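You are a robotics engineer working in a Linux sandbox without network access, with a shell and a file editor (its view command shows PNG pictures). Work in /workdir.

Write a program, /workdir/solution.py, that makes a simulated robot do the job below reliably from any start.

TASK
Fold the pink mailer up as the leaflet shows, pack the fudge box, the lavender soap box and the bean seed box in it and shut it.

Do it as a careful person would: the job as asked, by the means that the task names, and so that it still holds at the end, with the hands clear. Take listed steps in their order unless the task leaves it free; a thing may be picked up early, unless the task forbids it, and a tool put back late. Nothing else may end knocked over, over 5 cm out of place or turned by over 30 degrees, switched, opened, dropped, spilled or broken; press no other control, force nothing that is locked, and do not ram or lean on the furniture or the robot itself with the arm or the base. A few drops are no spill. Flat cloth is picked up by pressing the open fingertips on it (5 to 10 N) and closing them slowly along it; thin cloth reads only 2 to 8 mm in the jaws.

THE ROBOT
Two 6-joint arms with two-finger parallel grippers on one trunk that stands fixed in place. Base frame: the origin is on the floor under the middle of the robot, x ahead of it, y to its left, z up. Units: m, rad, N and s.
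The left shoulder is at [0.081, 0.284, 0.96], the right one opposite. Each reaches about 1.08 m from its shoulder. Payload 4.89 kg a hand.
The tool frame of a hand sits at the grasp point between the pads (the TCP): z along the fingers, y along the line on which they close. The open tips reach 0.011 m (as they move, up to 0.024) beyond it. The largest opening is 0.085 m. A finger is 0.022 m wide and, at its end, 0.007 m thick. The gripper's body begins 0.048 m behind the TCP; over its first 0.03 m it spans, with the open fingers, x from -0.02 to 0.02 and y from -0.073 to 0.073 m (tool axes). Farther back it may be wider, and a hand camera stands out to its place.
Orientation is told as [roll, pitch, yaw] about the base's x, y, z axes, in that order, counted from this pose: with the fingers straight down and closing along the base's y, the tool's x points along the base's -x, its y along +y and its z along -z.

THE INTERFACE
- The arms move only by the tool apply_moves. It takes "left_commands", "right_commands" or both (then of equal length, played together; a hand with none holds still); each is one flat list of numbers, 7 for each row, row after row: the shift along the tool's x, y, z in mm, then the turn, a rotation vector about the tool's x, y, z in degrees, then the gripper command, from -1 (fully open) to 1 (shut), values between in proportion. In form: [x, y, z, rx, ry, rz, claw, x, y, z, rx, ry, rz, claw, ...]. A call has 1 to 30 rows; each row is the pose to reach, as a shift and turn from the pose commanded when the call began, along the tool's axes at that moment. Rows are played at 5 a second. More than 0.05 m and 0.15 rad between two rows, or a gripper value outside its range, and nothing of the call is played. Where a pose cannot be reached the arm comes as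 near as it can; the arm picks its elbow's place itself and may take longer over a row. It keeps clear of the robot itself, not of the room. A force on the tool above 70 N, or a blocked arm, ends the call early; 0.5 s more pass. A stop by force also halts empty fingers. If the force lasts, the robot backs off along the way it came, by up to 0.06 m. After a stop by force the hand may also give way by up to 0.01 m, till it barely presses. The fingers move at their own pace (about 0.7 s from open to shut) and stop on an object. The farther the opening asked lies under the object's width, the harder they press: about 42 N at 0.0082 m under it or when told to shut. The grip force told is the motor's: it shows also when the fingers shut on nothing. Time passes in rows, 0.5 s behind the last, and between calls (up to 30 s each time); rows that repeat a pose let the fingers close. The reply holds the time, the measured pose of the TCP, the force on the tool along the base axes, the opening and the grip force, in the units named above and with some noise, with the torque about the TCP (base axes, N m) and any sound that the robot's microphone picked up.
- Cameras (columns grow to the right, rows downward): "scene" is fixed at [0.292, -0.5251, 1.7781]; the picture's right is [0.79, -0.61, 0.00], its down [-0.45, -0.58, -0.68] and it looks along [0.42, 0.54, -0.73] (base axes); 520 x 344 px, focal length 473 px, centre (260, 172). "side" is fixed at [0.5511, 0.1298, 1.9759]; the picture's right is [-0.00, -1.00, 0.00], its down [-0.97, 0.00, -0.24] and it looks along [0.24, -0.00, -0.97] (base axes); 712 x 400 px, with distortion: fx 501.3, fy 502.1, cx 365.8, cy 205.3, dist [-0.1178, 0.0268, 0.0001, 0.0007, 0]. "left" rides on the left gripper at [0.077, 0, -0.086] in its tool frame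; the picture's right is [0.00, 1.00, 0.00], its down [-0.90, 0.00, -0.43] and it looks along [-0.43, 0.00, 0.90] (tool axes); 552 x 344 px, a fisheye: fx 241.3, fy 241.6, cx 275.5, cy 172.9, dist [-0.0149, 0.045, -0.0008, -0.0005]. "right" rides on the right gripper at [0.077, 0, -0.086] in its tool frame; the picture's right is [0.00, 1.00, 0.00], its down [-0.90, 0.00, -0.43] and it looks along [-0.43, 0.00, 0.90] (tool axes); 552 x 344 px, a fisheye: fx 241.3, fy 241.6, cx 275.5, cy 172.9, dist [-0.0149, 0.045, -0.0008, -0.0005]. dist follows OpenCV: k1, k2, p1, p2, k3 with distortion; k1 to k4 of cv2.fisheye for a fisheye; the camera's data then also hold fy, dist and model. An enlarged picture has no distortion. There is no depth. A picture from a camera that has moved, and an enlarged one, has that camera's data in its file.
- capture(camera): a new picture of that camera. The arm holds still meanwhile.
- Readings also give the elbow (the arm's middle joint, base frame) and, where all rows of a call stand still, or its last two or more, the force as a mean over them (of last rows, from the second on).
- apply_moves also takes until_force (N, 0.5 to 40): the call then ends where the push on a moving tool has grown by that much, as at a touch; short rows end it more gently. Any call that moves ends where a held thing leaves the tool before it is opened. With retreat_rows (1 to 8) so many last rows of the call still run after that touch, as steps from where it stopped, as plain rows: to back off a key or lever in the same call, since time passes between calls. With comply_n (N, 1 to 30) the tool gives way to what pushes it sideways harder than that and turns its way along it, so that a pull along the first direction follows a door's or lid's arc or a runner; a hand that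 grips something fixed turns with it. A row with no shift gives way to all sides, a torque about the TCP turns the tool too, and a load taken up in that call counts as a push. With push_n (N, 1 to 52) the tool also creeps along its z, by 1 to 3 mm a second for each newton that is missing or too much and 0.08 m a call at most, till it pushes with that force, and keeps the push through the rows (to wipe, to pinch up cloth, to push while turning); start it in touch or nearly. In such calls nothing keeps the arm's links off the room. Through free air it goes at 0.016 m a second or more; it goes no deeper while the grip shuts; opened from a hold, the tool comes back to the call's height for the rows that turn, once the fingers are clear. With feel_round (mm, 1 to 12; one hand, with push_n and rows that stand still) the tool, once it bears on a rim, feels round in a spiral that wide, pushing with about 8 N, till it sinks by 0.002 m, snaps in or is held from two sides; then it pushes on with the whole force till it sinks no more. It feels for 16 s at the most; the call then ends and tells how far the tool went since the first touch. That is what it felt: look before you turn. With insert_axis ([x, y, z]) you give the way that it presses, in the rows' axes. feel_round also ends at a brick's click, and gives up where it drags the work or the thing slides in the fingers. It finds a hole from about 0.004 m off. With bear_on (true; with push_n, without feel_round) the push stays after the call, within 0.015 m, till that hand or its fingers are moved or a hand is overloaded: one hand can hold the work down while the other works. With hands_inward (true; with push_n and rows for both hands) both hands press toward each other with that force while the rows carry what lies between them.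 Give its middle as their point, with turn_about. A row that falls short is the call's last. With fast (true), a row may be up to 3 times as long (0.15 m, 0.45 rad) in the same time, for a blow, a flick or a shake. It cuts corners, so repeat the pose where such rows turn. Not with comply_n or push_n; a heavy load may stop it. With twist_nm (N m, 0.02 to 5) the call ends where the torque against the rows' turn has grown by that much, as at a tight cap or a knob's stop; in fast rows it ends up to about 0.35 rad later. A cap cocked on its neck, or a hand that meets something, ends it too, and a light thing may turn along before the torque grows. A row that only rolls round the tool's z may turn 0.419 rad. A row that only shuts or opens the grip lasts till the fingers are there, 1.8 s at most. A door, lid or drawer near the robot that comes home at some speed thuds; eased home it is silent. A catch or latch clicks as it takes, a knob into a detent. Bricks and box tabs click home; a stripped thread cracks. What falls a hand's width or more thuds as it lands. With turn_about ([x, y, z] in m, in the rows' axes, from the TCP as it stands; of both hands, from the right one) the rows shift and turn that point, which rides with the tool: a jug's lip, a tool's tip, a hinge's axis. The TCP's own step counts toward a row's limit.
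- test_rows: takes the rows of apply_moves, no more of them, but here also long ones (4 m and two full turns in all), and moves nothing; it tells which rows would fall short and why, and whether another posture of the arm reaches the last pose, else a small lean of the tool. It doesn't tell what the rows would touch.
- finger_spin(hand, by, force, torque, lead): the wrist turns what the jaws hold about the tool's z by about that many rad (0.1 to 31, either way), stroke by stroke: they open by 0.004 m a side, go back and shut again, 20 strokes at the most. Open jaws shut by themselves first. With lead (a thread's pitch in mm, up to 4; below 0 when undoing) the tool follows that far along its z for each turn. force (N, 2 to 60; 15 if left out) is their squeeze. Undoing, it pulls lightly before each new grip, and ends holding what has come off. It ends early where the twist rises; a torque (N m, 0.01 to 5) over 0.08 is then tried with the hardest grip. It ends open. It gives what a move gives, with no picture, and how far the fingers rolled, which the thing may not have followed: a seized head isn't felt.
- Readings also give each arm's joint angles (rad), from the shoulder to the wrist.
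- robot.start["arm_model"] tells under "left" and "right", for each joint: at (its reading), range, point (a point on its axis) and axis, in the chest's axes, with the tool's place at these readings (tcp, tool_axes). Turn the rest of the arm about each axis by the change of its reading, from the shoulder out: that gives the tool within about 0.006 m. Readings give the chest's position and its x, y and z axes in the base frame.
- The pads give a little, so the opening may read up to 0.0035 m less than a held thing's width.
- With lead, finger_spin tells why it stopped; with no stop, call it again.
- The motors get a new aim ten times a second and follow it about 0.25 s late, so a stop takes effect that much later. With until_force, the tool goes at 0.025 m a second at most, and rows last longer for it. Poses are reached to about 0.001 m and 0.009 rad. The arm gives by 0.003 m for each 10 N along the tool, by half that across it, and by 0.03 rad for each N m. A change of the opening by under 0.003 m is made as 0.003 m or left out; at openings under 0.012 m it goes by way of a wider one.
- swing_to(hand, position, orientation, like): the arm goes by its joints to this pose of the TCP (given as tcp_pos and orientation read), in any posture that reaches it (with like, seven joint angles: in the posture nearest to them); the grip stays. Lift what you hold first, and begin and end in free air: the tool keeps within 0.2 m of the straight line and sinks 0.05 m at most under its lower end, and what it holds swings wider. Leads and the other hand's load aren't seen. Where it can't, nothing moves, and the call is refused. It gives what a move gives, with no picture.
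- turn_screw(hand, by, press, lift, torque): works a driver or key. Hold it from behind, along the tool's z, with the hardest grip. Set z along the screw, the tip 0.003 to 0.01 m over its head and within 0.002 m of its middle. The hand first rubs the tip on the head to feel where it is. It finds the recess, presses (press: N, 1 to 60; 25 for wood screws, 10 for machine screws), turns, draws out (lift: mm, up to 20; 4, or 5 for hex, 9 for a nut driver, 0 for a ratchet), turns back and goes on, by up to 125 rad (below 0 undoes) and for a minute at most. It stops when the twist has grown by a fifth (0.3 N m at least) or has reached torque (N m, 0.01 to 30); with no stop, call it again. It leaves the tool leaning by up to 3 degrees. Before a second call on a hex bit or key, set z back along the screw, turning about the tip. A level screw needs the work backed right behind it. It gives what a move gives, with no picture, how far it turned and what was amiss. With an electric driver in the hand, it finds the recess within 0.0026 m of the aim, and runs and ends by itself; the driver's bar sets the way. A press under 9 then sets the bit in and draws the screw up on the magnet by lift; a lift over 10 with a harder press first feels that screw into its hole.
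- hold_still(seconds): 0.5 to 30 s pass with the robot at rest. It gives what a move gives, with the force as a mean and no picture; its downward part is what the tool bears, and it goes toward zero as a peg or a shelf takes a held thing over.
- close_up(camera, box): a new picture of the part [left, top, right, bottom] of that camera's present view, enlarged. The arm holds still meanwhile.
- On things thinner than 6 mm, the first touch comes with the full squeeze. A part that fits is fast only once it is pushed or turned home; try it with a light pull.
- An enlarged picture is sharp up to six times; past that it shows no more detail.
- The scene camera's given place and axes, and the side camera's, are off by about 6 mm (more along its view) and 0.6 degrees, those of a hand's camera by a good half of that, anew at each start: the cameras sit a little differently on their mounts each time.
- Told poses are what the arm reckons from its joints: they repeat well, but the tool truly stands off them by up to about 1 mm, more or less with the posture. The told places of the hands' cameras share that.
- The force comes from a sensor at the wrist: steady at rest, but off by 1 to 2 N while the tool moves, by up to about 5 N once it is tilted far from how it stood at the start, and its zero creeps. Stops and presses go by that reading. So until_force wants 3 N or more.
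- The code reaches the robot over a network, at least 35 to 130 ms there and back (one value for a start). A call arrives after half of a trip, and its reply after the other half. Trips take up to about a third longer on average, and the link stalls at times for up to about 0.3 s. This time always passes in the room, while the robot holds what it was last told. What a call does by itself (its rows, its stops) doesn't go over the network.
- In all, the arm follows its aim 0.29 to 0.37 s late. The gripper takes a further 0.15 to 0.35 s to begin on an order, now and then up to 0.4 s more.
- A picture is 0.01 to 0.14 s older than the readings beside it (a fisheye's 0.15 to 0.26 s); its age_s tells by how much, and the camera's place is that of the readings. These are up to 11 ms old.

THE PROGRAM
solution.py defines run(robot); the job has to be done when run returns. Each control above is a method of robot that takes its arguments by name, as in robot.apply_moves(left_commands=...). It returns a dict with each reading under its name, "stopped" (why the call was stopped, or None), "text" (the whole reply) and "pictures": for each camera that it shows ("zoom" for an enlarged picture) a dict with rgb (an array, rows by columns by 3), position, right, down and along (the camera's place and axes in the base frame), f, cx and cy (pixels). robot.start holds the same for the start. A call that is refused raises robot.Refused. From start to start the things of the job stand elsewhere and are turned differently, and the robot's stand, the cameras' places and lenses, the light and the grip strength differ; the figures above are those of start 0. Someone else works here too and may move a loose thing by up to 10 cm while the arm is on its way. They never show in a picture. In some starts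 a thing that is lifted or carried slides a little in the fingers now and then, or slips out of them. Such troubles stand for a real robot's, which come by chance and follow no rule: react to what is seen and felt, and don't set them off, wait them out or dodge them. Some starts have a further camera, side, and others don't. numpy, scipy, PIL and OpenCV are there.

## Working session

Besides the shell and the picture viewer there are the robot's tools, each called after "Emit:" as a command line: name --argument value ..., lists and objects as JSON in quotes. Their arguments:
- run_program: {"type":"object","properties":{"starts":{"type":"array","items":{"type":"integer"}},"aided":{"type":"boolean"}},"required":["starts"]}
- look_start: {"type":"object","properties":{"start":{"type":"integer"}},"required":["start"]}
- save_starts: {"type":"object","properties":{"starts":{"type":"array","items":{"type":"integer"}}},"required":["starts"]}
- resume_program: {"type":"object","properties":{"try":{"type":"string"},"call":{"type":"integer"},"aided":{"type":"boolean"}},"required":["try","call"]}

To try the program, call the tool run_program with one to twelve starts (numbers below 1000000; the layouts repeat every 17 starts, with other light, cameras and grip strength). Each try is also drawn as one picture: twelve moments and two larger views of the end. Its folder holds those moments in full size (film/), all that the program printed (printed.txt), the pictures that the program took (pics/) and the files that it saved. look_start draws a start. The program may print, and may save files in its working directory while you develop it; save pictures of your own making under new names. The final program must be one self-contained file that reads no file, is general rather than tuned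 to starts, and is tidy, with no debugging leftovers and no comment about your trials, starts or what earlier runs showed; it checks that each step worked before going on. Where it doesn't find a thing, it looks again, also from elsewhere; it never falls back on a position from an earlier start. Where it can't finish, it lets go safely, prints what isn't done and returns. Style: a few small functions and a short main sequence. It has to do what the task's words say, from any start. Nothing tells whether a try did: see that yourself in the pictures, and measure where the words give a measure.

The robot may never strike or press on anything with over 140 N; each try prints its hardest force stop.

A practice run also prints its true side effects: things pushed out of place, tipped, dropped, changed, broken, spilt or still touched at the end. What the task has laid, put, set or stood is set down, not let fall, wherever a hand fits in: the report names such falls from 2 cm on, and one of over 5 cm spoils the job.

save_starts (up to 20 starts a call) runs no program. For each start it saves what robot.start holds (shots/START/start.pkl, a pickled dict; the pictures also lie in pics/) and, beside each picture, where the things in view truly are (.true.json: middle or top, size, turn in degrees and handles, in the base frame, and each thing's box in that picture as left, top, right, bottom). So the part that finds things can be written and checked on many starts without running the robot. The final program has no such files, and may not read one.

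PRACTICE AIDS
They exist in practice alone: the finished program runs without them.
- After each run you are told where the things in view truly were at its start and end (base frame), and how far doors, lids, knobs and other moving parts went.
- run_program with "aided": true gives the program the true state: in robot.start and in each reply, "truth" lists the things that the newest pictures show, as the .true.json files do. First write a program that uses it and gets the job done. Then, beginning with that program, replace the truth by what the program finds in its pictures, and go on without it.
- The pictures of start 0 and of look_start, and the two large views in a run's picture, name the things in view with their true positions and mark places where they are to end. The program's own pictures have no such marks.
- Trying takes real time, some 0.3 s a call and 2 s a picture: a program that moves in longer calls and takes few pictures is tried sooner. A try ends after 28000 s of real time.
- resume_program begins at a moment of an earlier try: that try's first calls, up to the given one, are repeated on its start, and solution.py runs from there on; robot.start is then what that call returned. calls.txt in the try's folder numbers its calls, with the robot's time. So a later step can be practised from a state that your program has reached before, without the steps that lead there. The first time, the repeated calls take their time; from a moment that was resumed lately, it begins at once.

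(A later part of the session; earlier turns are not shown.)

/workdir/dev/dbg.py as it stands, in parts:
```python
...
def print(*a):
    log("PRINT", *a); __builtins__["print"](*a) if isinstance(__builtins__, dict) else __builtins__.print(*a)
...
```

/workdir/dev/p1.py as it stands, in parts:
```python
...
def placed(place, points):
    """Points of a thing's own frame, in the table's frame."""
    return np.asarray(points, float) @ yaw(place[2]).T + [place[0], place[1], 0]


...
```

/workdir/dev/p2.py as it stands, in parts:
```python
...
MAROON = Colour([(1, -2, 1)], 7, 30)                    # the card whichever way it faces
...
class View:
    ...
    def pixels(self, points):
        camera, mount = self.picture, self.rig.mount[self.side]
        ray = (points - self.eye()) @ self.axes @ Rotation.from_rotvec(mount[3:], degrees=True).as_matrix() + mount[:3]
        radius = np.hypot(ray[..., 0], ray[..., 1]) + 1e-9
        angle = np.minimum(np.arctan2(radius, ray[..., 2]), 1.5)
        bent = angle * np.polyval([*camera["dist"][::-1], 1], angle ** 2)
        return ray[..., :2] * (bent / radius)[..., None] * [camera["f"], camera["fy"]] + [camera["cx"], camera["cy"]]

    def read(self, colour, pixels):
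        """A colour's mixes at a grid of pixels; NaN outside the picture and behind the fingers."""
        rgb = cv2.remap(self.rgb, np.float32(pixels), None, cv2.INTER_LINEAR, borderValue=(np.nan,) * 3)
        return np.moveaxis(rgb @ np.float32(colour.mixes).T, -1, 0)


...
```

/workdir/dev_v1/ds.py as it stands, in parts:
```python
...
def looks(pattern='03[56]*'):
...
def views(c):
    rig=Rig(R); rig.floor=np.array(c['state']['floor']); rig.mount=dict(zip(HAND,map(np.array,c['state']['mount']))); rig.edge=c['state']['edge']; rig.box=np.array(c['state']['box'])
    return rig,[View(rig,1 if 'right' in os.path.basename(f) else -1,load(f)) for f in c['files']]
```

```bash
cd /workdir; cat dev/ds.py; cat /tmp/w2.py; grep -n -B3 PROBE runs/037_start36/log.txt | grep -v STATE | cut -c1-220 | tail -30; grep " pic " runs/037_start36/log.txt | tail -12 | cut -c1-60; ls runs/037_start36/pics | tail
```

```text
"""Data set of the looks taken in earlier tries: looks(pattern) yields dicts."""
import re,glob,json,os,pickle,sys,numpy as np,cv2
ns={}; [exec(open(f'/workdir/dev/{f}.py').read(),ns) for f in('p1','p2','p2b','p2c')]; globals().update({k:v for k,v in ns.items() if k[0]!='_'})
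np.set_printoptions(precision=1,suppress=True,linewidth=200)
def load(f):
    c=json.load(open(f+'.json')); c['rgb']=cv2.imread(f+'.png')[...,::-1].copy(); return c
class R: start=pickle.load(open('/workdir/shots/9/start.pkl','rb'))
def looks(pattern='03[56]*'):
    for d in sorted(glob.glob('/workdir/runs/'+pattern)):
        if not os.path.exists(d+'/log.txt'): continue
        pics=[p[:-4] for p in sorted(glob.glob(d+'/pics/*.png')) if not os.path.basename(p).startswith('000')]
        L=open(d+'/log.txt').read().split('\n'); S=[json.loads(l.split(' ',3)[3]) for l in L if l.startswith('STATE')]
        if not S: continue
        st=S[0]; k=0; cur=None; last=''; nfm=0; out=[]
        for l in L:
            if l.startswith('STATE'): st=json.loads(l.split(' ',3)[3])
            elif ' pic ' in l[:12]:
                if cur is None: cur=dict(run=os.path.basename(d),files=[],state=st,line=last,see=[]); out.append(cur)
                cur['files'].append(pics[k]); k+=1; cur['truth']={n:np.array(v) for n,v in json.loads(l.split(' ',3)[3]).items()}
            elif l.startswith('#'): cur=None; last=l
            elif 'SEE' in l and out: out[-1]['see'].append(l.strip())
        for c in out:
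            c['ang']={a:int(b) for a,b in re.findall(r'\b([A-Z]+)=(-?\d+)',c['line'])}
            c['who']=c['see'][0].split()[1] if c['see'] else c['line'].split()[1]
            yield c
def views(c):
    rig=Rig(R); rig.floor=np.array(c['state']['floor']); rig.mount=dict(zip(HAND,map(np.array,c['state']['mount']))); rig.edge=c['state']['edge']; rig.box=np.array(c['state']['box'])
    return rig,[View(rig,1 if 'right' in os.path.basename(f) else -1,load(f)) for f in c['files']]
import sys; sys.path.insert(0,'/workdir/dev')
from ds import *
import ds
def top(views,colour,area,h):
    us, vs = [np.arange(low, high, 3) for low, high in zip(*area)]
    seen = contrast(views, colour, np.dstack(np.broadcast_arrays(us[None], vs[:, None], h)))
    _, top, _, (column, row) = cv2.minMaxLoc(cv2.GaussianBlur(seen, (0, 0), 4, borderType=cv2.BORDER_CONSTANT)); return top,np.array([us[column], vs[row]])
for c in looks(sys.argv[1]):
    a=c['ang']
    if 'ROW' not in a or a.get('L',0)>50 or len(c['files'])<2 or 'find_mailer' not in c['who'].split('<')[0]: continue
    rig,V_=views(c); t=c['truth']['pink mailer']; s=''
    if np.abs(rig.box-t)[:2].max()>30: continue
    for it in ITEMS:
        tp=c['truth'][it.name]; near=np.all(abs(tp-t)[:2]<(200,70))
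        v,m=top(V_,it.shape.colour,(t[:2]-(200,70),t[:2]+(200,70)),18)
        s+=f" | {'IN ' if near else 'out'} {v:.2f}"
        if near:
            p=refine(rig,V_,it.shape,search(V_,it.shape,range(0,180,10),(m-20,m+20))); e=p-tp; e[2]=wrap(e[2],180)
            s+=f" {(m-tp[:2]).round()} {agreement(V_,it.shape,p):.2f} {e}"
    print(c['run'][2:].replace('_start',' '),s)
130-#109 pic left {"pink mailer": [-16.0, 597.0, 0.0], "fudge box": [-496.0, 764.0, 164.0], "lavender soap box": [320.0, 891.0, 142.0], "bean seed box": [339.0, 790.0, 5.0]}
131-   SEE find_mailer:411<measure pink mailer [-16.  596.7   0.1] agree 1.00 err [-0.  -0.3  0.1]
132-#110 stand_by:656<measure t=216 | l [-230.3  -30.4  169.3] F[-0.2  0.6 -0.1] | r [230.2 -30.3 170.2] F[0.  1.5 0.3] | box[ 0.   0.3 -0.1] LBE=-11 BW=86 RBE=-11
133:   PROBE make_sure:675<fold_tray  bw=0/0 fw=61/51 be=77/70 fe=63/52 wing=75/71 lid=22/28 tuck=5/3
--
149-#124 pic left {"pink mailer": [-16.0, 598.0, 0.0], "fudge box": [-496.0, 764.0, 164.0], "lavender soap box": [320.0, 891.0, 142.0], "bean seed box": [339.0, 790.0, 5.0]}
150-   SEE find_mailer:411<measure pink mailer [-15.9 598.    0.2] agree 1.00 err [0.1 0.  0.2]
151-#125 stand_by:656<measure t=257 | l [-230.2  -30.3  169.1] F[0.1 0.8 0. ] | r [230.2 -29.9 169.6] F[-0.6  0.6  0.9] | box[-0.1 -0.  -0.2] LFE=-6 LBE=-11 BW=85 FW=85 RBE=-11 RFE=-6
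152:   PROBE make_sure:675<fold_tray  bw=1/-1 fw=3/-1 be=77/65 fe=70/60 wing=70/64 lid=23/23 tuck=-1/-0
--
202-#170 pic left {"pink mailer": [-16.0, 599.0, 0.0], "fudge box": [-496.0, 764.0, 164.0], "lavender soap box": [320.0, 891.0, 142.0], "bean seed box": [339.0, 790.0, 5.0]}
203-   SEE find_mailer:411<measure pink mailer [-15.9 599.    0.2] agree 1.00 err [0.1 0.  0.2]
204-#171 stand_by:656<measure t=359 | l [-230.6  -31.2  170.1] F[ 0.1  0.3 -0.3] | r [230.5 -30.3 170.9] F[-0.6  1.6  0.9] | box[-0.1 -0.  -0.2] LFE=83 LBE=82 BW=86 FW=85 RBE=83 RFE=87
205:   PROBE make_sure:675<fold_tray  bw=3/1 fw=4/1 be=28/9 fe=5/-2 wing=79/60 lid=26/25 tuck=-2/1
--
255-#216 pic left {"pink mailer": [-16.0, 600.0, 0.0], "fudge box": [-496.0, 764.0, 164.0], "lavender soap box": [320.0, 891.0, 142.0], "bean seed box": [339.0, 790.0, 5.0]}
256-   SEE find_mailer:411<measure pink mailer [-15.7 599.9   0.3] agree 1.00 err [ 0.3 -0.1  0.3]
257-#217 stand_by:656<measure t=459 | l [-230.6  -30.3  169.7] F[ 0.5  0.2 -0.3] | r [229.8 -29.8 169.8] F[-0.5  0.9  0.4] | box[-0.3  0.1 -0.3] LFE=82 LBE=86 BW=86 FW=85 RBE=86 RFE=90
258:   PROBE make_sure:675<fold_tray  bw=-0/-0 fw=6/-1 be=18/8 fe=2/-1 wing=73/66 lid=18/23 tuck=-1/-1
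--
308-#262 pic left {"pink mailer": [-15.0, 601.0, 0.0], "fudge box": [-496.0, 764.0, 164.0], "lavender soap box": [320.0, 891.0, 142.0], "bean seed box": [339.0, 790.0, 5.0]}
309-   SEE find_mailer:411<measure pink mailer [-15.3 600.8   0.3] agree 1.00 err [-0.3 -0.2  0.3]
310-#263 stand_by:656<measure t=558 | l [-229.7  -30.1  169.8] F[ 0.4  0.4 -0.2] | r [229.8 -29.7 170.6] F[-1.   1.2  0.6] | box[ 0.3  0.2 -0.3] LFE=82 LBE=86 BW=86 FW=85 RBE=86 RFE=91
311:   PROBE make_sure:675<fold_tray  bw=0/0 fw=-0/-1 be=19/10 fe=3/-2 wing=70/67 lid=22/25 tuck=-2/0
#88 pic right {"pink mailer": [-16.0, 598.0, 0.0], "fudge bo
#89 pic left {"pink mailer": [-16.0, 598.0, 0.0], "fudge box
#108 pic right {"pink mailer": [-16.0, 597.0, 0.0], "fudge b
#109 pic left {"pink mailer": [-16.0, 597.0, 0.0], "fudge bo
#123 pic right {"pink mailer": [-16.0, 598.0, 0.0], "fudge b
#124 pic left {"pink mailer": [-16.0, 598.0, 0.0], "fudge bo
#169 pic right {"pink mailer": [-16.0, 599.0, 0.0], "fudge b
#170 pic left {"pink mailer": [-16.0, 599.0, 0.0], "fudge bo
#215 pic right {"pink mailer": [-16.0, 600.0, 0.0], "fudge b
#216 pic left {"pink mailer": [-16.0, 600.0, 0.0], "fudge bo
#261 pic right {"pink mailer": [-15.0, 601.0, 0.0], "fudge b
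#262 pic left {"pink mailer": [-15.0, 601.0, 0.0], "fudge bo
204_left.json
204_left.png
254_right.json
254_right.png
255_left.json
255_left.png
303_right.json
303_right.png
304_left.json
304_left.png
```

```bash
cd /workdir; cat > /tmp/e1.py <<'E'
import sys; sys.path.insert(0,'/workdir/dev')
from ds import *
tiles=[]
for c in looks('037_start36'):
    a=c['ang']
    if 'BW' not in a or 'FW' not in a or len(c['files'])<2: continue
    rig,V_=views(c); t=c['truth']['pink mailer']
    row=[]
    for v in V_:
        im=cv2.resize(v.picture['rgb'][...,::-1],None,fx=3,fy=3,interpolation=cv2.INTER_CUBIC)
        for point in [(128,63,35),(128,-63,35)]:
            pts=np.array(point)+np.array([[(u,w,0) for w in(-5,0,5)] for u in(0,40)])
            for p in v.pixels(placed(t,pts*[v.side,1,1])).reshape(-1,2): cv2.circle(im,tuple(int(x) for x in (p+.5)*3),2,(0,255,0),-1)
        row.append(im[0:640,500:1200])
    tiles.append(np.hstack(row))
    if len(tiles)==2: break
cv2.imwrite('my/m.png',np.vstack(tiles))
E
python3 /tmp/e1.py
```

```text
(no output)
```

View /workdir/my/m.png

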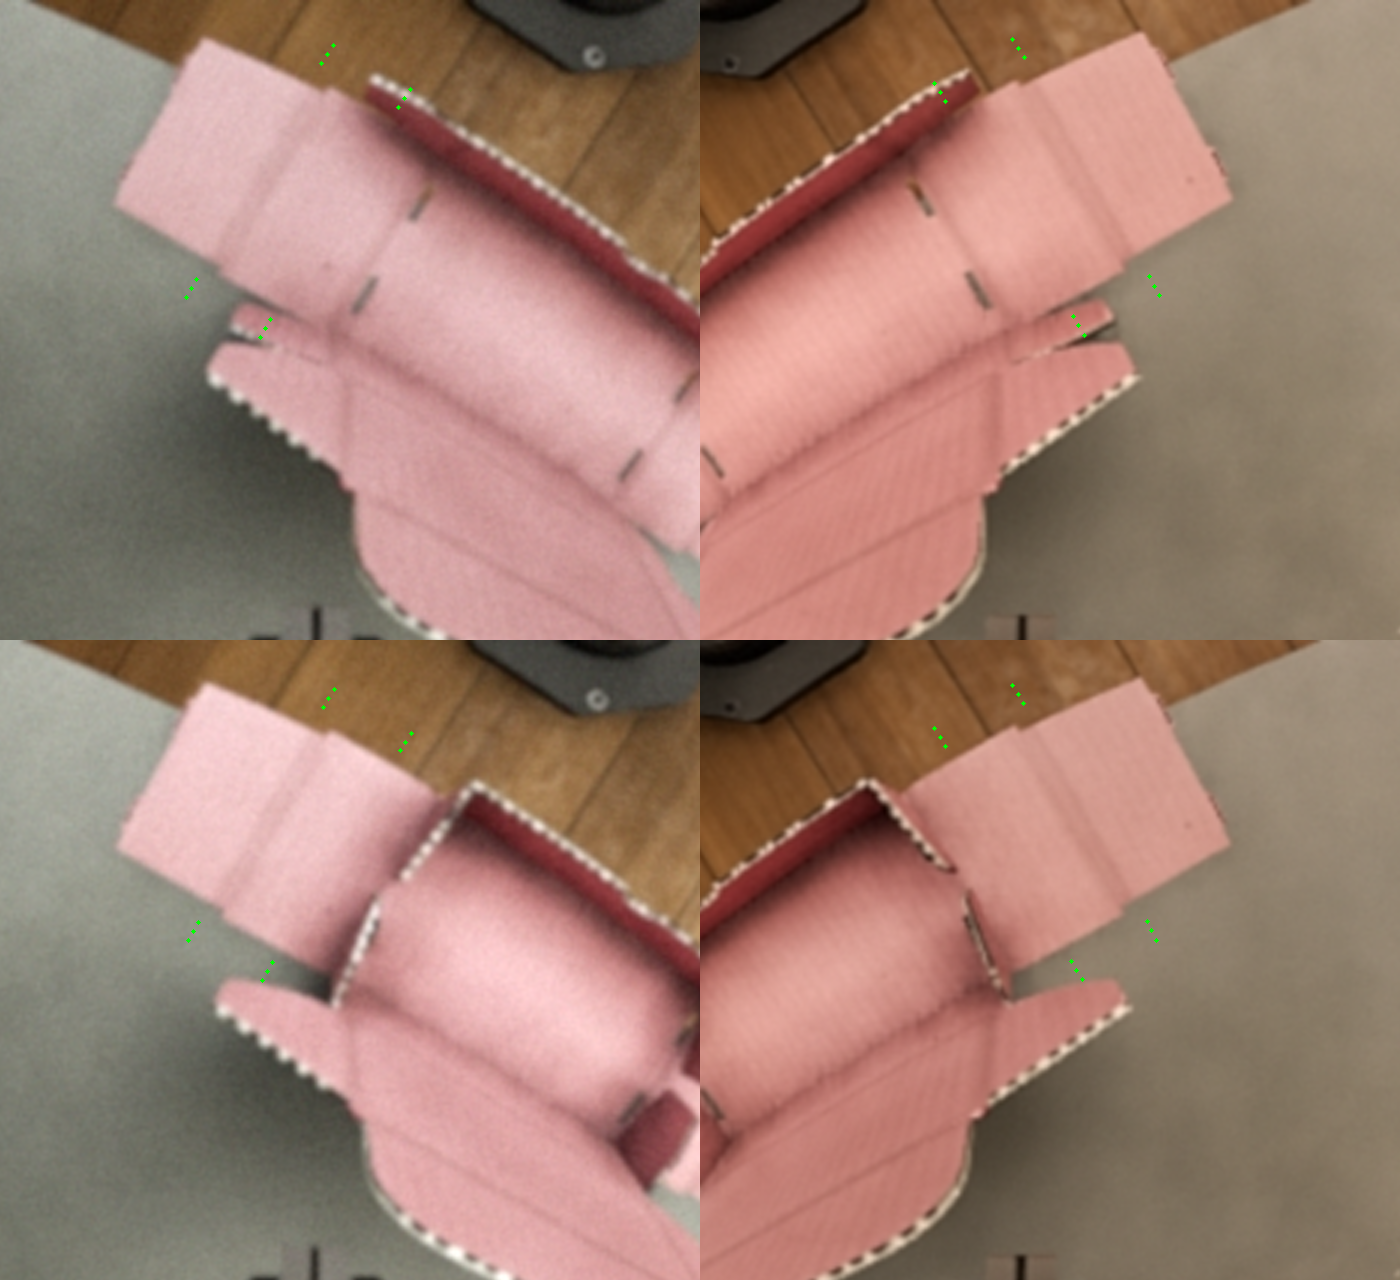

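```bash
cd /workdir; cat > /tmp/e2.py <<'E'
import sys; sys.path.insert(0,'/workdir/dev')
from ds import *
D=[]
for c in looks('037*'):
    a=c['ang']
    if 'BW' not in a or len(c['files'])<2 or 'find_mailer' not in c['who'].split('<')[0]: continue
    rig,V_=views(c); t=c['truth']['pink mailer']
    D.append((a,V_,t,c['run']))
pickle.dump([(a,[(v.side,) for v in V_],t,r) for a,V_,t,r in D],open('/tmp/D.pk','wb'))
def val(v,t,point,dv):
    pts=np.array(point)+np.array([[(u*np.sign(point[0]),w,0) for w in(-dv,0,dv)] for u in(0,40)])
    n,f=v.read(MAROON,v.pixels(placed(t,pts*[v.side,1,1])))[0]
    return np.nanmax(n-f) if np.isfinite(n-f).any() else np.nan
def test(name,key,cands,cond):
    for p in cands:
      for dv in (3,5):
        pos=[];neg=[]
        for a,V_,t,r in D:
            if not cond(a): continue
            for v in V_:
                k=key(a,'R' if v.side>0 else 'L'); (neg if k else pos).append(val(v,t,p,dv))
        print(name,p,dv,'out min %.0f n%d nan%d'%(np.nanmin(pos),len(pos),np.isnan(pos).sum()),'folded max %.0f n%d nan%d'%(np.nanmax(neg),len(neg),np.isnan(neg).sum()))
test('be',lambda a,s:a.get(s+'BE',0)>50,[(128,v,z) for v in(54,57,60) for z in (25,35)],lambda a:'FW' in a and 'ROW' not in a)
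test('fe',lambda a,s:a.get(s+'FE',0)>50,[(128,-63,35),(128,-60,35)],lambda a:'FW' in a and 'ROW' not in a)
test('fw',lambda a,s:a.get('FW',0)>50,[(125,-95,0),(110,-85,0),(125,-85,0)],lambda a:'ROW' not in a and a.get('RFE',0)<50)
E
python3 /tmp/e2.py 2>&1 | grep -v Warn; grep -E "SEE|draw|STATE pack|carry" runs/037_start43/log.txt | tail -22 | cut -c1-200
```

```text
be (128, 54, 25) 3 out min 34 n24 nan0 folded max 47 n40 nan0
be (128, 54, 25) 5 out min 53 n24 nan0 folded max 50 n40 nan0
be (128, 54, 35) 3 out min 54 n24 nan0 folded max 41 n40 nan0
be (128, 54, 35) 5 out min 50 n24 nan0 folded max 45 n40 nan0
be (128, 57, 25) 3 out min 52 n24 nan0 folded max 27 n40 nan0
be (128, 57, 25) 5 out min 48 n24 nan0 folded max 45 n40 nan0
be (128, 57, 35) 3 out min 54 n24 nan0 folded max 12 n40 nan0
be (128, 57, 35) 5 out min 54 n24 nan0 folded max 32 n40 nan0
be (128, 60, 25) 3 out min 52 n24 nan0 folded max 7 n40 nan0
be (128, 60, 25) 5 out min 52 n24 nan0 folded max 19 n40 nan0
be (128, 60, 35) 3 out min 54 n24 nan0 folded max 20 n40 nan0
be (128, 60, 35) 5 out min 48 n24 nan0 folded max 37 n40 nan0
fe (128, -63, 35) 3 out min 51 n24 nan0 folded max 10 n40 nan0
fe (128, -63, 35) 5 out min 51 n24 nan0 folded max 13 n40 nan0
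fe (128, -60, 35) 3 out min 51 n24 nan0 folded max 17 n40 nan0
fe (128, -60, 35) 5 out min 50 n24 nan0 folded max 28 n40 nan0
fw (125, -95, 0) 3 out min 33 n24 nan0 folded max 13 n24 nan0
fw (125, -95, 0) 5 out min 33 n24 nan0 folded max 13 n24 nan0
fw (110, -85, 0) 3 out min 40 n24 nan0 folded max 15 n24 nan0
fw (110, -85, 0) 5 out min 40 n24 nan0 folded max 13 n24 nan0
fw (125, -85, 0) 3 out min 33 n24 nan0 folded max 10 n24 nan0
fw (125, -85, 0) 5 out min 34 n24 nan0 folded max 10 n24 nan0
#349 draw:981<pack t=676 | r [163.6  -0.5  12.6] F[ 0.3 -1.5 -0.4] | box[ 0.4 -3.2 -0. ] RIW=98 RWT=81 ROW=90 FW=90 LFE=90 RFE=90 RBE=90 LOW=90 LWT=83 RLW=101 LIW=97 BW=89 L=-24 TF=61 LLW=101 LBE=90
#351 stand_by:656<draw t=678 | r [230.4 -30.3 170.4] F[-0.9 -0.8 -0.1] | box[ 0.4 -3.2 -0. ] RIW=98 RWT=81 ROW=90 FW=90 LFE=90 RFE=90 RBE=90 LOW=90 LWT=83 RLW=101 LIW=97 BW=89 L=-24 TF=61 LLW=101 LBE=
   SEE find_mailer:411<measure pink mailer [-16.2 655.1   0. ] agree 0.96 err [-0.2  3.1  0. ]
STATE draw 357 {"floor": [0.0, 0.0, 739.9333584909633], "edge": 570.1999031330062, "box": [-16.225351955981495, 655.0562482268733, 0.035509053061701934], "mount": [[-2.569932280673667, 2.9543057132139
#358 draw:980<pack t=686 | r [163.6  -1.1  70.2] F[-0.1 -0.2 -0.2] | box[ 0.2 -3.1 -0. ] RIW=98 RWT=81 ROW=90 FW=90 LFE=90 RFE=90 RBE=90 LOW=90 LWT=83 RLW=101 LIW=97 BW=89 L=-24 TF=61 LLW=101 LBE=90
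#359 draw:981<pack t=689 | r [163.6  -0.7  11.9] F[-0.3 -1.  -0.5] | box[ 0.2 -3.1 -0. ] RIW=98 RWT=81 ROW=90 FW=90 LFE=90 RFE=90 RBE=90 LOW=90 LWT=83 RLW=101 LIW=97 BW=89 L=-24 TF=61 LLW=101 LBE=90
#361 stand_by:656<draw t=692 | r [230.3 -30.6 170.5] F[-1.  -0.9  0.1] | box[ 0.2 -3.1 -0. ] RIW=98 RWT=81 ROW=90 FW=90 LFE=90 RFE=90 RBE=90 LOW=90 LWT=83 RLW=101 LIW=97 BW=89 L=-24 TF=61 LLW=101 LBE=
   SEE find_mailer:411<measure pink mailer [-16.3 655.1   0.1] agree 0.95 err [-0.3  3.1  0.1]
STATE draw 367 {"floor": [0.0, 0.0, 739.9333584909633], "edge": 570.1999031330062, "box": [-16.338403531573913, 655.1336622069505, 0.117829822385346], "mount": [[-2.569932280673667, 2.9543057132139108
#368 draw:980<pack t=700 | r [163.5  -1.   70.5] F[-0.5 -0.1 -0.4] | box[ 0.3 -3.1 -0.1] RIW=98 RWT=81 ROW=90 FW=90 LFE=90 RFE=90 RBE=90 LOW=90 LWT=83 RLW=101 LIW=97 BW=89 L=-24 TF=61 LLW=101 LBE=90
#369 draw:981<pack t=703 | r [163.5  -0.8  12.6] F[0.  0.2 0.4] | box[ 0.3 -3.1 -0.1] RIW=98 RWT=81 ROW=90 FW=90 LFE=90 RFE=90 RBE=90 LOW=90 LWT=83 RLW=101 LIW=97 BW=89 L=-24 TF=61 LLW=101 LBE=90
#371 stand_by:656<draw t=706 | r [230.3 -30.2 170.7] F[-0.6 -1.2 -0.4] | box[ 0.3 -3.1 -0.1] RIW=98 RWT=81 ROW=90 FW=90 LFE=90 RFE=90 RBE=90 LOW=90 LWT=83 RLW=101 LIW=97 BW=89 L=-24 TF=61 LLW=101 LBE=
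   SEE find_mailer:411<measure pink mailer [-16.6 655.    0. ] agree 0.96 err [-0.6  3.   0. ]
STATE draw 377 {"floor": [0.0, 0.0, 739.9333584909633], "edge": 570.1999031330062, "box": [-16.55174614018892, 655.0397237054664, 0.04279559814020217], "mount": [[-2.569932280673667, 2.954305713213910
#378 draw:980<pack t=713 | r [163.6  -0.7  70.4] F[ 0.1 -0.5 -0.4] | box[ 0.6 -3.  -0. ] RIW=98 RWT=81 ROW=90 FW=90 LFE=90 RFE=90 RBE=90 LOW=90 LWT=83 RLW=101 LIW=97 BW=89 L=-24 TF=61 LLW=101 LBE=90
#379 draw:981<pack t=716 | r [163.6  -0.5  12.7] F[-1.   0.3  0.1] | box[ 0.6 -3.  -0. ] RIW=98 RWT=81 ROW=90 FW=90 LFE=90 RFE=90 RBE=90 LOW=90 LWT=83 RLW=101 LIW=97 BW=89 L=-24 TF=61 LLW=101 LBE=90
#381 stand_by:656<draw t=720 | r [230.4 -30.9 169.6] F[-0.5 -0.5  0.5] | box[ 0.6 -3.  -0. ] RIW=98 RWT=81 ROW=90 FW=90 LFE=90 RFE=90 RBE=90 LOW=90 LWT=83 RLW=101 LIW=97 BW=89 L=-24 TF=61 LLW=101 LBE=
   SEE find_mailer:411<measure pink mailer [-16.5 655.1   0.1] agree 0.95 err [-0.5  3.1  0.1]
STATE draw 387 {"floor": [0.0, 0.0, 739.9333584909633], "edge": 570.1999031330062, "box": [-16.459756710465822, 655.1456311677732, 0.09190654813687615], "mount": [[-2.569932280673667, 2.95430571321391
#388 draw:980<pack t=728 | r [163.1  -0.2  69.6] F[-0.1 -0.7 -0.3] | box[ 0.5 -3.1 -0.1] RIW=98 RWT=81 ROW=90 FW=90 LFE=90 RFE=90 RBE=90 LOW=90 LWT=83 RLW=101 LIW=97 BW=89 L=-24 TF=61 LLW=101 LBE=90
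#389 draw:981<pack t=731 | r [163.1  -0.5  11.8] F[-0.6 -1.1  0.5] | box[ 0.5 -3.1 -0.1] RIW=98 RWT=81 ROW=90 FW=90 LFE=90 RFE=90 RBE=90 LOW=90 LWT=83 RLW=101 LIW=97 BW=89 L=-24 TF=61 LLW=101 LBE=90
#391 stand_by:656<draw t=734 | r [229.4 -31.1 169.7] F[-0.6  0.3  0.4] | box[ 0.5 -3.1 -0.1] RIW=98 RWT=81 ROW=90 FW=90 LFE=90 RFE=90 RBE=90 LOW=90 LWT=83 RLW=101 LIW=97 BW=89 L=-24 TF=61 LLW=101 LBE=
```

```bash
cd /workdir; python3 /tmp/w2.py '037*' 2>&1 | cut -c1-170 | awk '{k=$1$2; c[k]++; if (c[k]<=9) print}'
```

```text
7 34  | out 0.00 | out 0.01 | out 0.00
7 34  | out 0.00 | out 0.01 | out 0.00
7 34  | out 0.00 | out 0.01 | out 0.00
7 34  | IN  1.72 [-2. -4.] 0.82 [-1.3 -2.3 -0.5] | out 0.00 | out 0.00
7 34  | IN  1.72 [-2. -1.] 0.78 [-1.3 -2.3 -0.2] | out 0.01 | out 0.00
7 34  | IN  1.72 [-2. -1.] 0.78 [-1.1 -2.2 -0.1] | IN  1.70 [-2. -3.] 0.71 [-1.4 -2.2  0.1] | out 0.00
7 34  | IN  1.72 [-3. -4.] 0.68 [-2.1 -2.2 -0.1] | IN  1.69 [-1. -3.] 0.88 [-1.5 -2.4 -0.7] | out 0.00
7 34  | IN  1.71 [-3. -1.] 0.68 [-1.4 -2.1 -0.2] | IN  1.69 [-4. -3.] 0.78 [-1.5 -2.3 -0.3] | IN  1.61 [-1. -3.] 0.83 [-1.4 -1.9 -0.7]
7 35  | out 0.00 | out 0.00 | out 0.00
7 35  | out 0.00 | out 0.00 | out 0.00
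7 35  | out 0.00 | out 0.00 | out 0.00
7 35  | IN  1.71 [-1. -1.] 0.70 [0.2 0.1 0. ] | out 0.00 | out 0.00
7 35  | IN  1.70 [-1. -1.] 0.71 [0.3 0.1 0.3] | out 0.00 | out 0.00
7 35  | IN  1.71 [ 2. -1.] 0.75 [ 0.3  0.2 -0. ] | IN  1.62 [-4.  2.] 0.84 [-1.3  1.   0. ] | out 0.00
7 35  | IN  1.71 [-1. -1.] 0.78 [0.3 0.  0.1] | out 0.31 | out 0.00
7 35  | IN  1.71 [ 2. -1.] 0.74 [0.4 0.1 0.1] | IN  1.68 [ 1. -1.] 0.73 [ 0.6 -0.2  0.2] | out 0.00
7 35  | IN  1.71 [2. 0.] 0.73 [0.6 0.5 0.1] | IN  1.68 [ 1. -1.] 0.92 [-0.1  0.4  0.2] | out 0.00
7 38  | out 0.00 | out 0.01 | out 0.00
7 38  | out 0.00 | out 0.01 | out 0.00
7 38  | out 0.00 | out 0.01 | out 0.00
7 38  | IN  1.71 [-1.  0.] 0.73 [-0.7  0.7  0.3] | out 0.01 | out 0.00
7 38  | IN  1.71 [-1.  0.] 0.73 [-0.9  0.7  0.3] | out 0.01 | out 0.00
7 38  | IN  1.71 [-1.  0.] 0.73 [-0.6  0.7  0.3] | IN  1.71 [-3. -1.] 0.70 [-1.5  0.2  0.2] | out 0.00
7 38  | IN  1.71 [-1.  0.] 0.76 [-0.8  0.5  0.3] | IN  1.71 [-2. -1.] 0.80 [-1.4  0.4 -0.5] | out 0.00
7 38  | IN  1.69 [-1.  0.] 0.68 [-0.3  0.5  0.7] | IN  1.70 [-2. -1.] 0.84 [-1.8  0.5 -0.1] | IN  1.60 [-1.  1.] 0.79 [-0.   0.5 -0. ]
7 39  | out 0.00 | out 0.02 | out 0.00
7 39  | out 0.00 | out 0.02 | out 0.00
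7 39  | out 0.00 | out 0.03 | out 0.00
7 39  | IN  1.73 [1. 1.] 0.99 [ 0.3 -0.3  0.1] | out 0.03 | out 0.00
7 39  | IN  1.74 [1. 1.] 0.94 [ 0.3 -0.2  0.1] | out 0.03 | out 0.00
7 39  | IN  1.73 [1. 1.] 0.95 [ 0.4 -0.2 -0.2] | IN  1.68 [1. 0.] 0.81 [ 0.6 -0.8  0.5] | out 0.00
7 39  | IN  1.72 [0. 1.] 0.93 [ 0.2 -0.9  0.5] | IN  1.70 [-1.  0.] 0.84 [ 1.1 -0.6 -0.2] | out 0.00
7 39  | IN  1.71 [0. 1.] 0.83 [ 0.3 -1.2  0.9] | IN  1.70 [-1.  0.] 0.95 [ 0.8 -0.8  0.1] | IN  1.58 [ 0. -2.] 0.97 [ 1.3 -0.7  0.2]
7 42  | out 0.00 | out 0.24 | out 0.00
7 42  | out 0.00 | out 0.30 | out 0.00
7 42  | out 0.00 | out 0.78 | out 0.00
7 42  | IN  1.74 [0. 0.] 0.98 [-0.6 -1.   0.1] | out 0.44 | out 0.01
7 42  | IN  1.73 [0. 0.] 0.99 [-0.5 -1.2 -0.1] | out 0.25 | out 0.01
7 42  | IN  1.73 [0. 0.] 0.99 [-0.4 -1.2 -0. ] | out 0.21 | out 0.00
7 43  | out 0.00 | out 0.50 | out 0.00
7 43  | out 0.00 | out 0.67 | out 0.00
7 43  | out 0.00 | out 0.71 | out 0.00
7 43  | IN  1.72 [-1. -1.] 0.86 [-0.5 -0.9 -0.2] | out 0.53 | out 0.00
7 43  | IN  1.72 [-1. -1.] 0.90 [-0.4 -0.8  0.2] | out 0.59 | out 0.00
7 43  | IN  1.72 [-1. -1.] 0.88 [-0.3 -0.9  0. ] | out 0.54 | out 0.00
7 43  | IN  1.72 [-1. -1.] 0.90 [-0.3 -0.8  0.2] | out 0.56 | out 0.00
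7 43  | IN  1.72 [-1. -1.] 0.89 [-0.3 -0.9  0.2] | out 0.59 | out 0.00
7 43  | IN  1.73 [-1. -1.] 0.85 [-0.4 -0.9 -0. ] | out 0.62 | out 0.00
7 44  | out 0.00 | out 0.06 | out 0.00
7 44  | out 0.00 | out 0.05 | out 0.00
7 44  | out 0.00 | out 0.05 | out 0.00
7 44  | IN  1.71 [-1. -1.] 0.80 [-0.2 -1.1  0.5] | out 0.05 | out 0.00
7 44  | IN  1.71 [-1. -1.] 0.83 [-0.4 -1.   0.4] | out 0.05 | out 0.00
7 44  | IN  1.71 [-1.  0.] 0.74 [-0.4 -0.8  0.3] | IN  1.72 [-2.  0.] 0.70 [-0.5 -0.8 -0.1] | out 0.00
7 44  | IN  1.72 [0. 0.] 0.77 [ 0.  -0.8  0.3] | IN  1.71 [-2.  0.] 0.72 [-1.  -1.  -0.1] | out 0.00
7 44  | IN  1.68 [0. 0.] 0.84 [ 0.8 -0.7  0.1] | IN  1.72 [-2.  0.] 0.70 [-0.8 -1.  -0.4] | IN  1.61 [-1. -1.] 0.83 [-0.1 -1.5 -0.3]
7 45  | out 0.00 | out 0.00 | out 0.00
7 45  | out 0.00 | out 0.00 | out 0.00
7 45  | out 0.00 | out 0.00 | out 0.00
7 45  | IN  1.71 [2. 0.] 0.68 [ 0.1 -0.2 -0.1] | out 0.00 | out 0.00
7 45  | IN  1.71 [ 2. -3.] 0.68 [ 0.2 -0.4 -0.2] | out 0.00 | out 0.00
7 45  | IN  1.71 [-1.  0.] 0.70 [ 0.  -0.3  0. ] | out 0.00 | out 0.00
7 45  | IN  1.72 [2. 0.] 0.68 [ 0.5 -0.3  0.1] | IN  1.70 [0. 0.] 0.72 [ 0.3  0.1 -0.2] | out 0.00
7 45  | IN  1.72 [2. 1.] 0.71 [ 1.2 -0.4  0.8] | IN  1.72 [ 0. -1.] 0.85 [ 0.2 -0.2  0.1] | out 0.00
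7 45  | IN  1.70 [2. 1.] 0.75 [ 1.5 -0.4  0.5] | IN  1.71 [ 0. -1.] 0.90 [-0.3 -0.4  0.3] | IN  1.61 [1. 0.] 0.72 [ 0.6 -0.4  0.2]
7 48  | out 0.00 | out 0.09 | out 0.00
7 48  | out 0.00 | out 0.07 | out 0.00
7 48  | out 0.00 | out 0.10 | out 0.00
7 48  | out 0.00 | out 0.11 | out 0.00
7 48  | IN  1.74 [ 2. -2.] 0.87 [ 0.8 -0.7 -0.1] | out 0.09 | out 0.00
7 48  | IN  1.73 [ 2. -2.] 0.82 [ 0.6 -0.9  0. ] | out 0.07 | out 0.00
7 48  | IN  1.74 [ 2. -2.] 0.72 [ 0.9 -1.   0. ] | IN  1.71 [0. 0.] 0.72 [ 0.6 -1.2 -0.1] | out 0.00
7 48  | IN  1.74 [ 2. -2.] 0.89 [ 0.4 -1.3  0.3] | IN  1.69 [1. 0.] 0.84 [ 1.  -0.8 -0.3] | out 0.00
7 48  | IN  1.72 [ 2. -2.] 0.84 [ 0.9 -1.4  0.5] | IN  1.69 [1. 0.] 0.78 [ 0.8 -1.1 -0.3] | IN  1.63 [ 1. -2.] 0.93 [ 1.3 -0.5  0.5]
7 50  | out 0.00 | out 0.91 | out 0.00
7 50  | out 0.00 | out 0.57 | out 0.00
7 50  | out 0.00 | out 0.75 | out 0.00
7 50  | IN  1.73 [1. 0.] 0.99 [0.2 0.3 0.1] | out 0.24 | out 0.00
7 50  | IN  1.73 [1. 0.] 0.90 [0.5 0.2 0.4] | out 0.26 | out 0.02
7 50  | IN  1.73 [1. 0.] 0.81 [0.6 0.3 0.5] | IN  1.70 [-2.  1.] 0.78 [0.1 0.1 0.7] | out 0.06
7 50  | IN  1.74 [-1.  0.] 0.88 [0.3 0.2 0.2] | IN  1.71 [-3.  1.] 0.90 [-0.3 -0.1 -0.4] | out 0.00
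7 50  | IN  1.74 [-1.  0.] 0.98 [0.3 0.  0.3] | IN  1.70 [-3.  1.] 0.88 [-0.5 -0.3 -0.1] | IN  1.57 [-2.  1.] 0.97 [-0.1  0.8 -0.2]
```

```bash
cd /workdir; cat > /tmp/e3.py <<'E'
import sys; sys.path.insert(0,'/workdir/dev')
from ds import *
tiles=[]
for run,k in (('037_start43',4),('037_start50',0),('037_start50',6),('037_start42',2)):
    n=0
    for c in looks(run):
        a=c['ang']
        if 'ROW' not in a or len(c['files'])<2 or 'find_mailer' not in c['who'].split('<')[0]: continue
        if n==k:
            rig,V_=views(c); tiles.append(np.hstack([v.picture['rgb'][...,::-1] for v in V_])); break
        n+=1
cv2.imwrite('my/m.png',np.vstack(tiles))
E
python3 /tmp/e3.py
```

```text
(no output)
```

View /workdir/my/m.png

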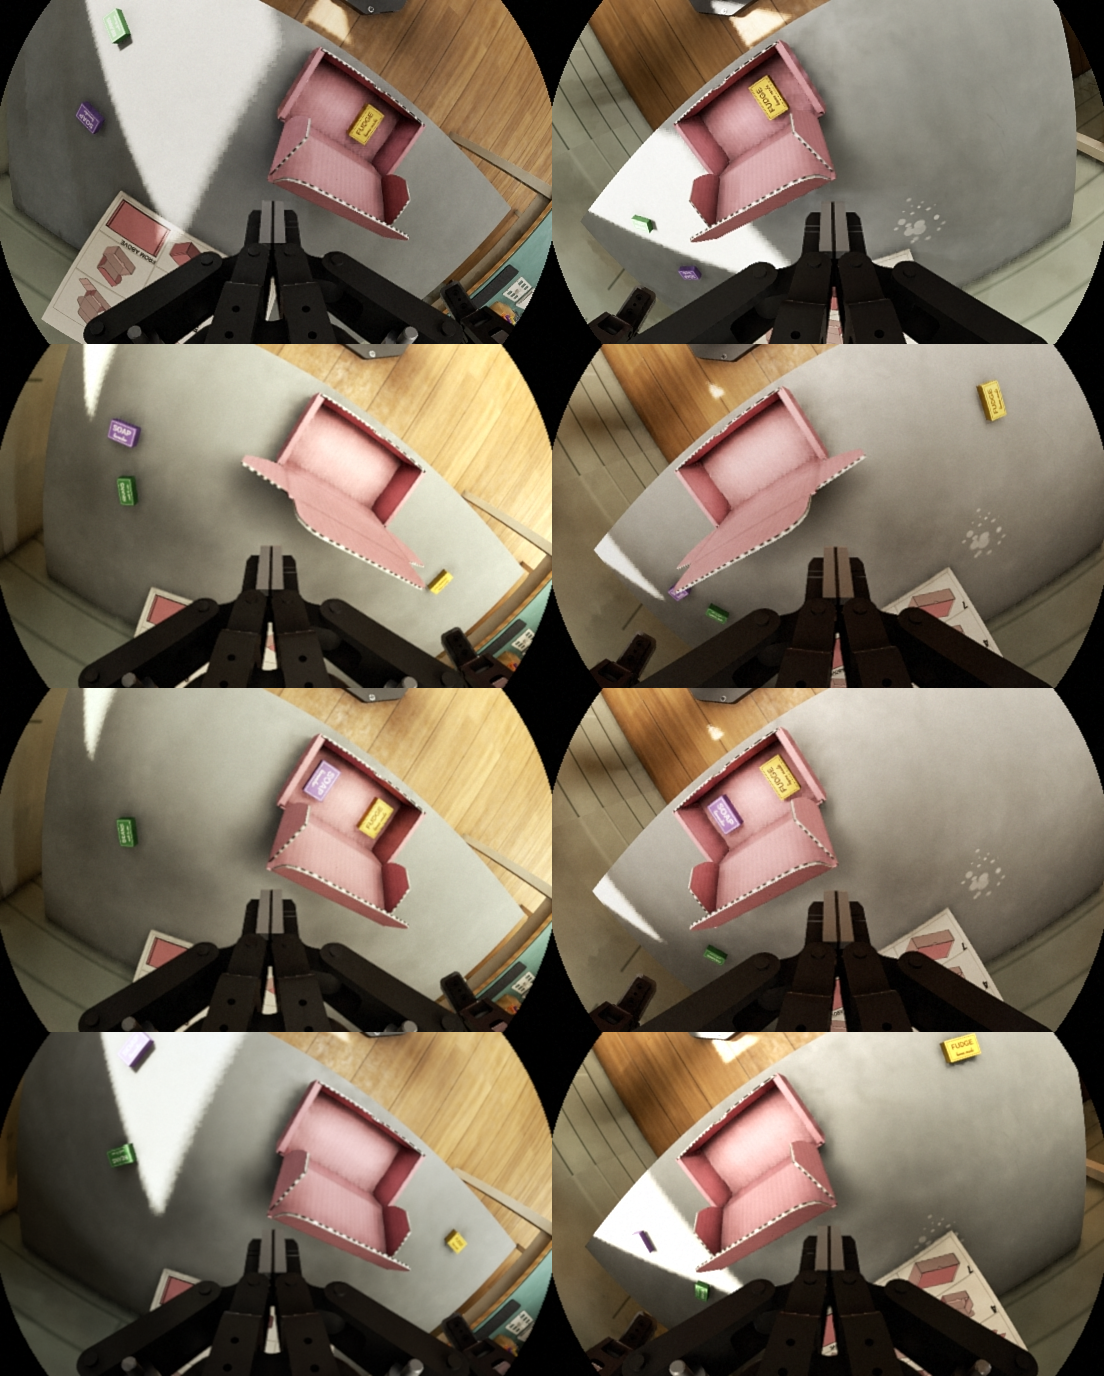

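```bash
cd /workdir; grep -nE "SEE|LEFT|carry|STATE (pack|make_room)" runs/037_start42/log.txt | tail -42 | sed -E 's/\| box.*//; s/\{.*//' | cut -c1-170; ls runs/037_start42/pics | grep png | tail -24 | tr '\n' ' '
```

```text
308:#260 rise:198<stand_by t=542 | l [-27.6   3.6  57.6] F[ 0.  -1.8  0.5] op68.9 | r [169.3  -0.2 114.6] F[-0.8  0.6 -0.5] STOP row 3 (left hand): LEFT 
319:#270 rise:198<stand_by t=565 | l [-27.7   4.4  57.9] F[-0.3 -1.2  0.8] op70.0 | r [149.8 -95.  116. ] F[-0.4  0.  -0.6] STOP row 3 (left hand): LEFT 
328:   SEE find_mailer:411<measure pink mailer [-15.  650.5   1.5] agree 0.92 err [-1.  -1.5  0.5]
342:#288 roll_side:800<fold_tray t=603 | l [-99.5  -6.6   2.3] F[-0.2 -2.6  6.4] op71.1 | r [79.1  0.  41.4] F[0.7 0.2 2. ] op42.3 STOP row 9 (right hand): LEFT 
348:#294 rise:198<stand_by t=614 | l [-99.6  -7.8  55.3] F[ 0.  -0.8 -0.4] op70.3 STOP row 3 (left hand): LEFT 
376:   SEE find_mailer:411<measure pink mailer [-16.6 705.8   1.2] agree 0.99 err [-0.6  0.8  0.2]
389:#327 fold_wing:866<fold_wings t=690 | r [ 12.1 -17.1  62.6] F[ 0.6  0.1 -0.2] op61.6 STOP row 3 (right hand): LEFT 
401:#338 fold_wing:866<fold_wings t=722 | l [-11.6 -16.2  62.2] F[-0.1 -1.2 -0.2] op52.9 STOP row 3 (left hand): LEFT 
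410:   SEE find_mailer:411<measure pink mailer [-16.5 707.3   1.5] agree 0.88 err [-0.5  2.3  0.5]
423:#355 free_rim:883<fold_tuck t=763 | l [-117.7   -8.    87.5] F[ 0.1 -2.6 -1. ] op45.1 STOP row 4 (left hand): LEFT 
426:STATE pack 357 
433:   SEE find_mailer:411<measure pink mailer [-16.  709.4   2.2] agree 0.95 err [-1.   2.4  0.2]
436:STATE make_room 363 
440:   SEE find_item:432<make_room fudge box [-379.7  728.9   84.9] agree 1.00 err [ 0.3 -1.1 -0.1]
442:#368 carry:515<pack t=780 | l [-362.4   33.1   76.2] F[-0.3 -1.1 -0.7] op45.1 
443:#369 carry:516<pack t=781 | l [-362.6   33.2   28.3] F[-0.2 -1.5 -0.2] op45.6 
444:#370 carry:517<pack t=783 | l [-362.6   33.3    6. ] F[-0.2 -1.4 -0.3] op45.1 
445:#371 carry:517<pack t=784 | l [-362.6   33.4    6.6] F[-0.2 -1.4 -0.7] op33.9 
446:#372 carry:520<pack t=791 | l [-34.2  -3.   83.5] F[-0.5 -1.3 -1.2] op33.9 
447:#373 carry:522<pack t=794 | l [-34.5  -2.9  10. ] F[-0.2 -1.8 -0.7] op33.9 
448:#374 carry:523<pack t=796 | l [-34.5  -2.4   9.6] F[-0.3 -1.9 -0.3] op40.0 
449:#375 rise:198<carry t=797 | l [-34.6  -2.5 110.6] F[-0.2 -1.3 -1.1] op40.0 
456:   SEE find_mailer:411<measure pink mailer [-15.8 709.6   2.1] agree 0.95 err [-0.8  2.6  0.1]
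462:   SEE flat_in_tray:971<pack fudge box [-51.5 706.    2.7] agree 1.00 err [-1.5  0.   0.7]
463:STATE pack 384 
470:   SEE find_mailer:411<measure pink mailer [-15.8 709.5   2.2] agree 0.95 err [-0.8  2.5  0.2]
473:STATE make_room 390 
477:   SEE find_item:432<make_room lavender soap box [365.2 726.9 161.2] agree 0.79 err [-1.8 -1.1 -0.8]
479:#395 carry:515<pack t=821 | r [380.8   4.2  75.7] F[-0.6  0.5  0.8] op44.8 
480:#396 carry:516<pack t=822 | r [380.8   3.7  28.1] F[-0.3  0.1  1.2] op44.8 
481:#397 carry:517<pack t=824 | r [380.8   3.8   5.6] F[-0.3  0.1  1.2] op44.8 
482:#398 carry:517<pack t=825 | r [380.7   3.9   6.4] F[-0.3 -0.2  1.4] op33.9 
483:#399 carry:520<pack t=828 | r [239.7 -17.9  81.9] F[-0.2  0.5  1.1] op23.5 STOP row 11 (right hand): LEFT 
484:#400 carry:523<pack t=829 | r [239.5 -17.9  82.4] F[0.  0.4 1.2] op39.5 
485:#401 rise:198<carry t=830 | r [239.6 -17.9 109.9] F[-0.1 -0.3  0.4] op39.5 
492:   SEE find_mailer:411<measure pink mailer [-15.7 709.4   2.1] agree 0.95 err [-0.7  2.4  0.1]
495:STATE make_room 407 
499:   SEE find_item:432<make_room lavender soap box [380.2 705.9  10. ] agree 0.00 err [107.2  -5.1  16. ]
505:   SEE survey:392<find_item lavender soap box [241.7 634.2  89.8] agree 0.31 err [-31.3 -76.8 -84.2]
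510:   SEE survey:392<find_item lavender soap box [-138.4  634.7   90.2] agree 0.31 err [-411.4  -76.3  -83.8]
515:   SEE survey:392<find_item lavender soap box [243.  635.9  90.2] agree 0.31 err [-30.  -75.1 -83.8]
520:   SEE survey:392<find_item lavender soap box [236.1 633.2  89.7] agree 0.16 err [-36.9 -77.8 -84.3]
362_right.png 363_left.png 392_right.png 393_left.png 410_right.png 411_left.png 416_left.png 429_right.png 430_left.png 434_right.png 438_right.png 439_left.png 444_right.png 456_right.png 457_left.png 461_right.png 465_right.png 466_left.png 469_right.png 470_left.png 473_right.png 474_left.png 477_right.png 478_left.png 
```

```bash
cd /workdir; dev/mont 037_start42 2 1 444_right 461_right 465_right 469_right 473_right 477_right
```

```text
(1032, 1104, 3)
```

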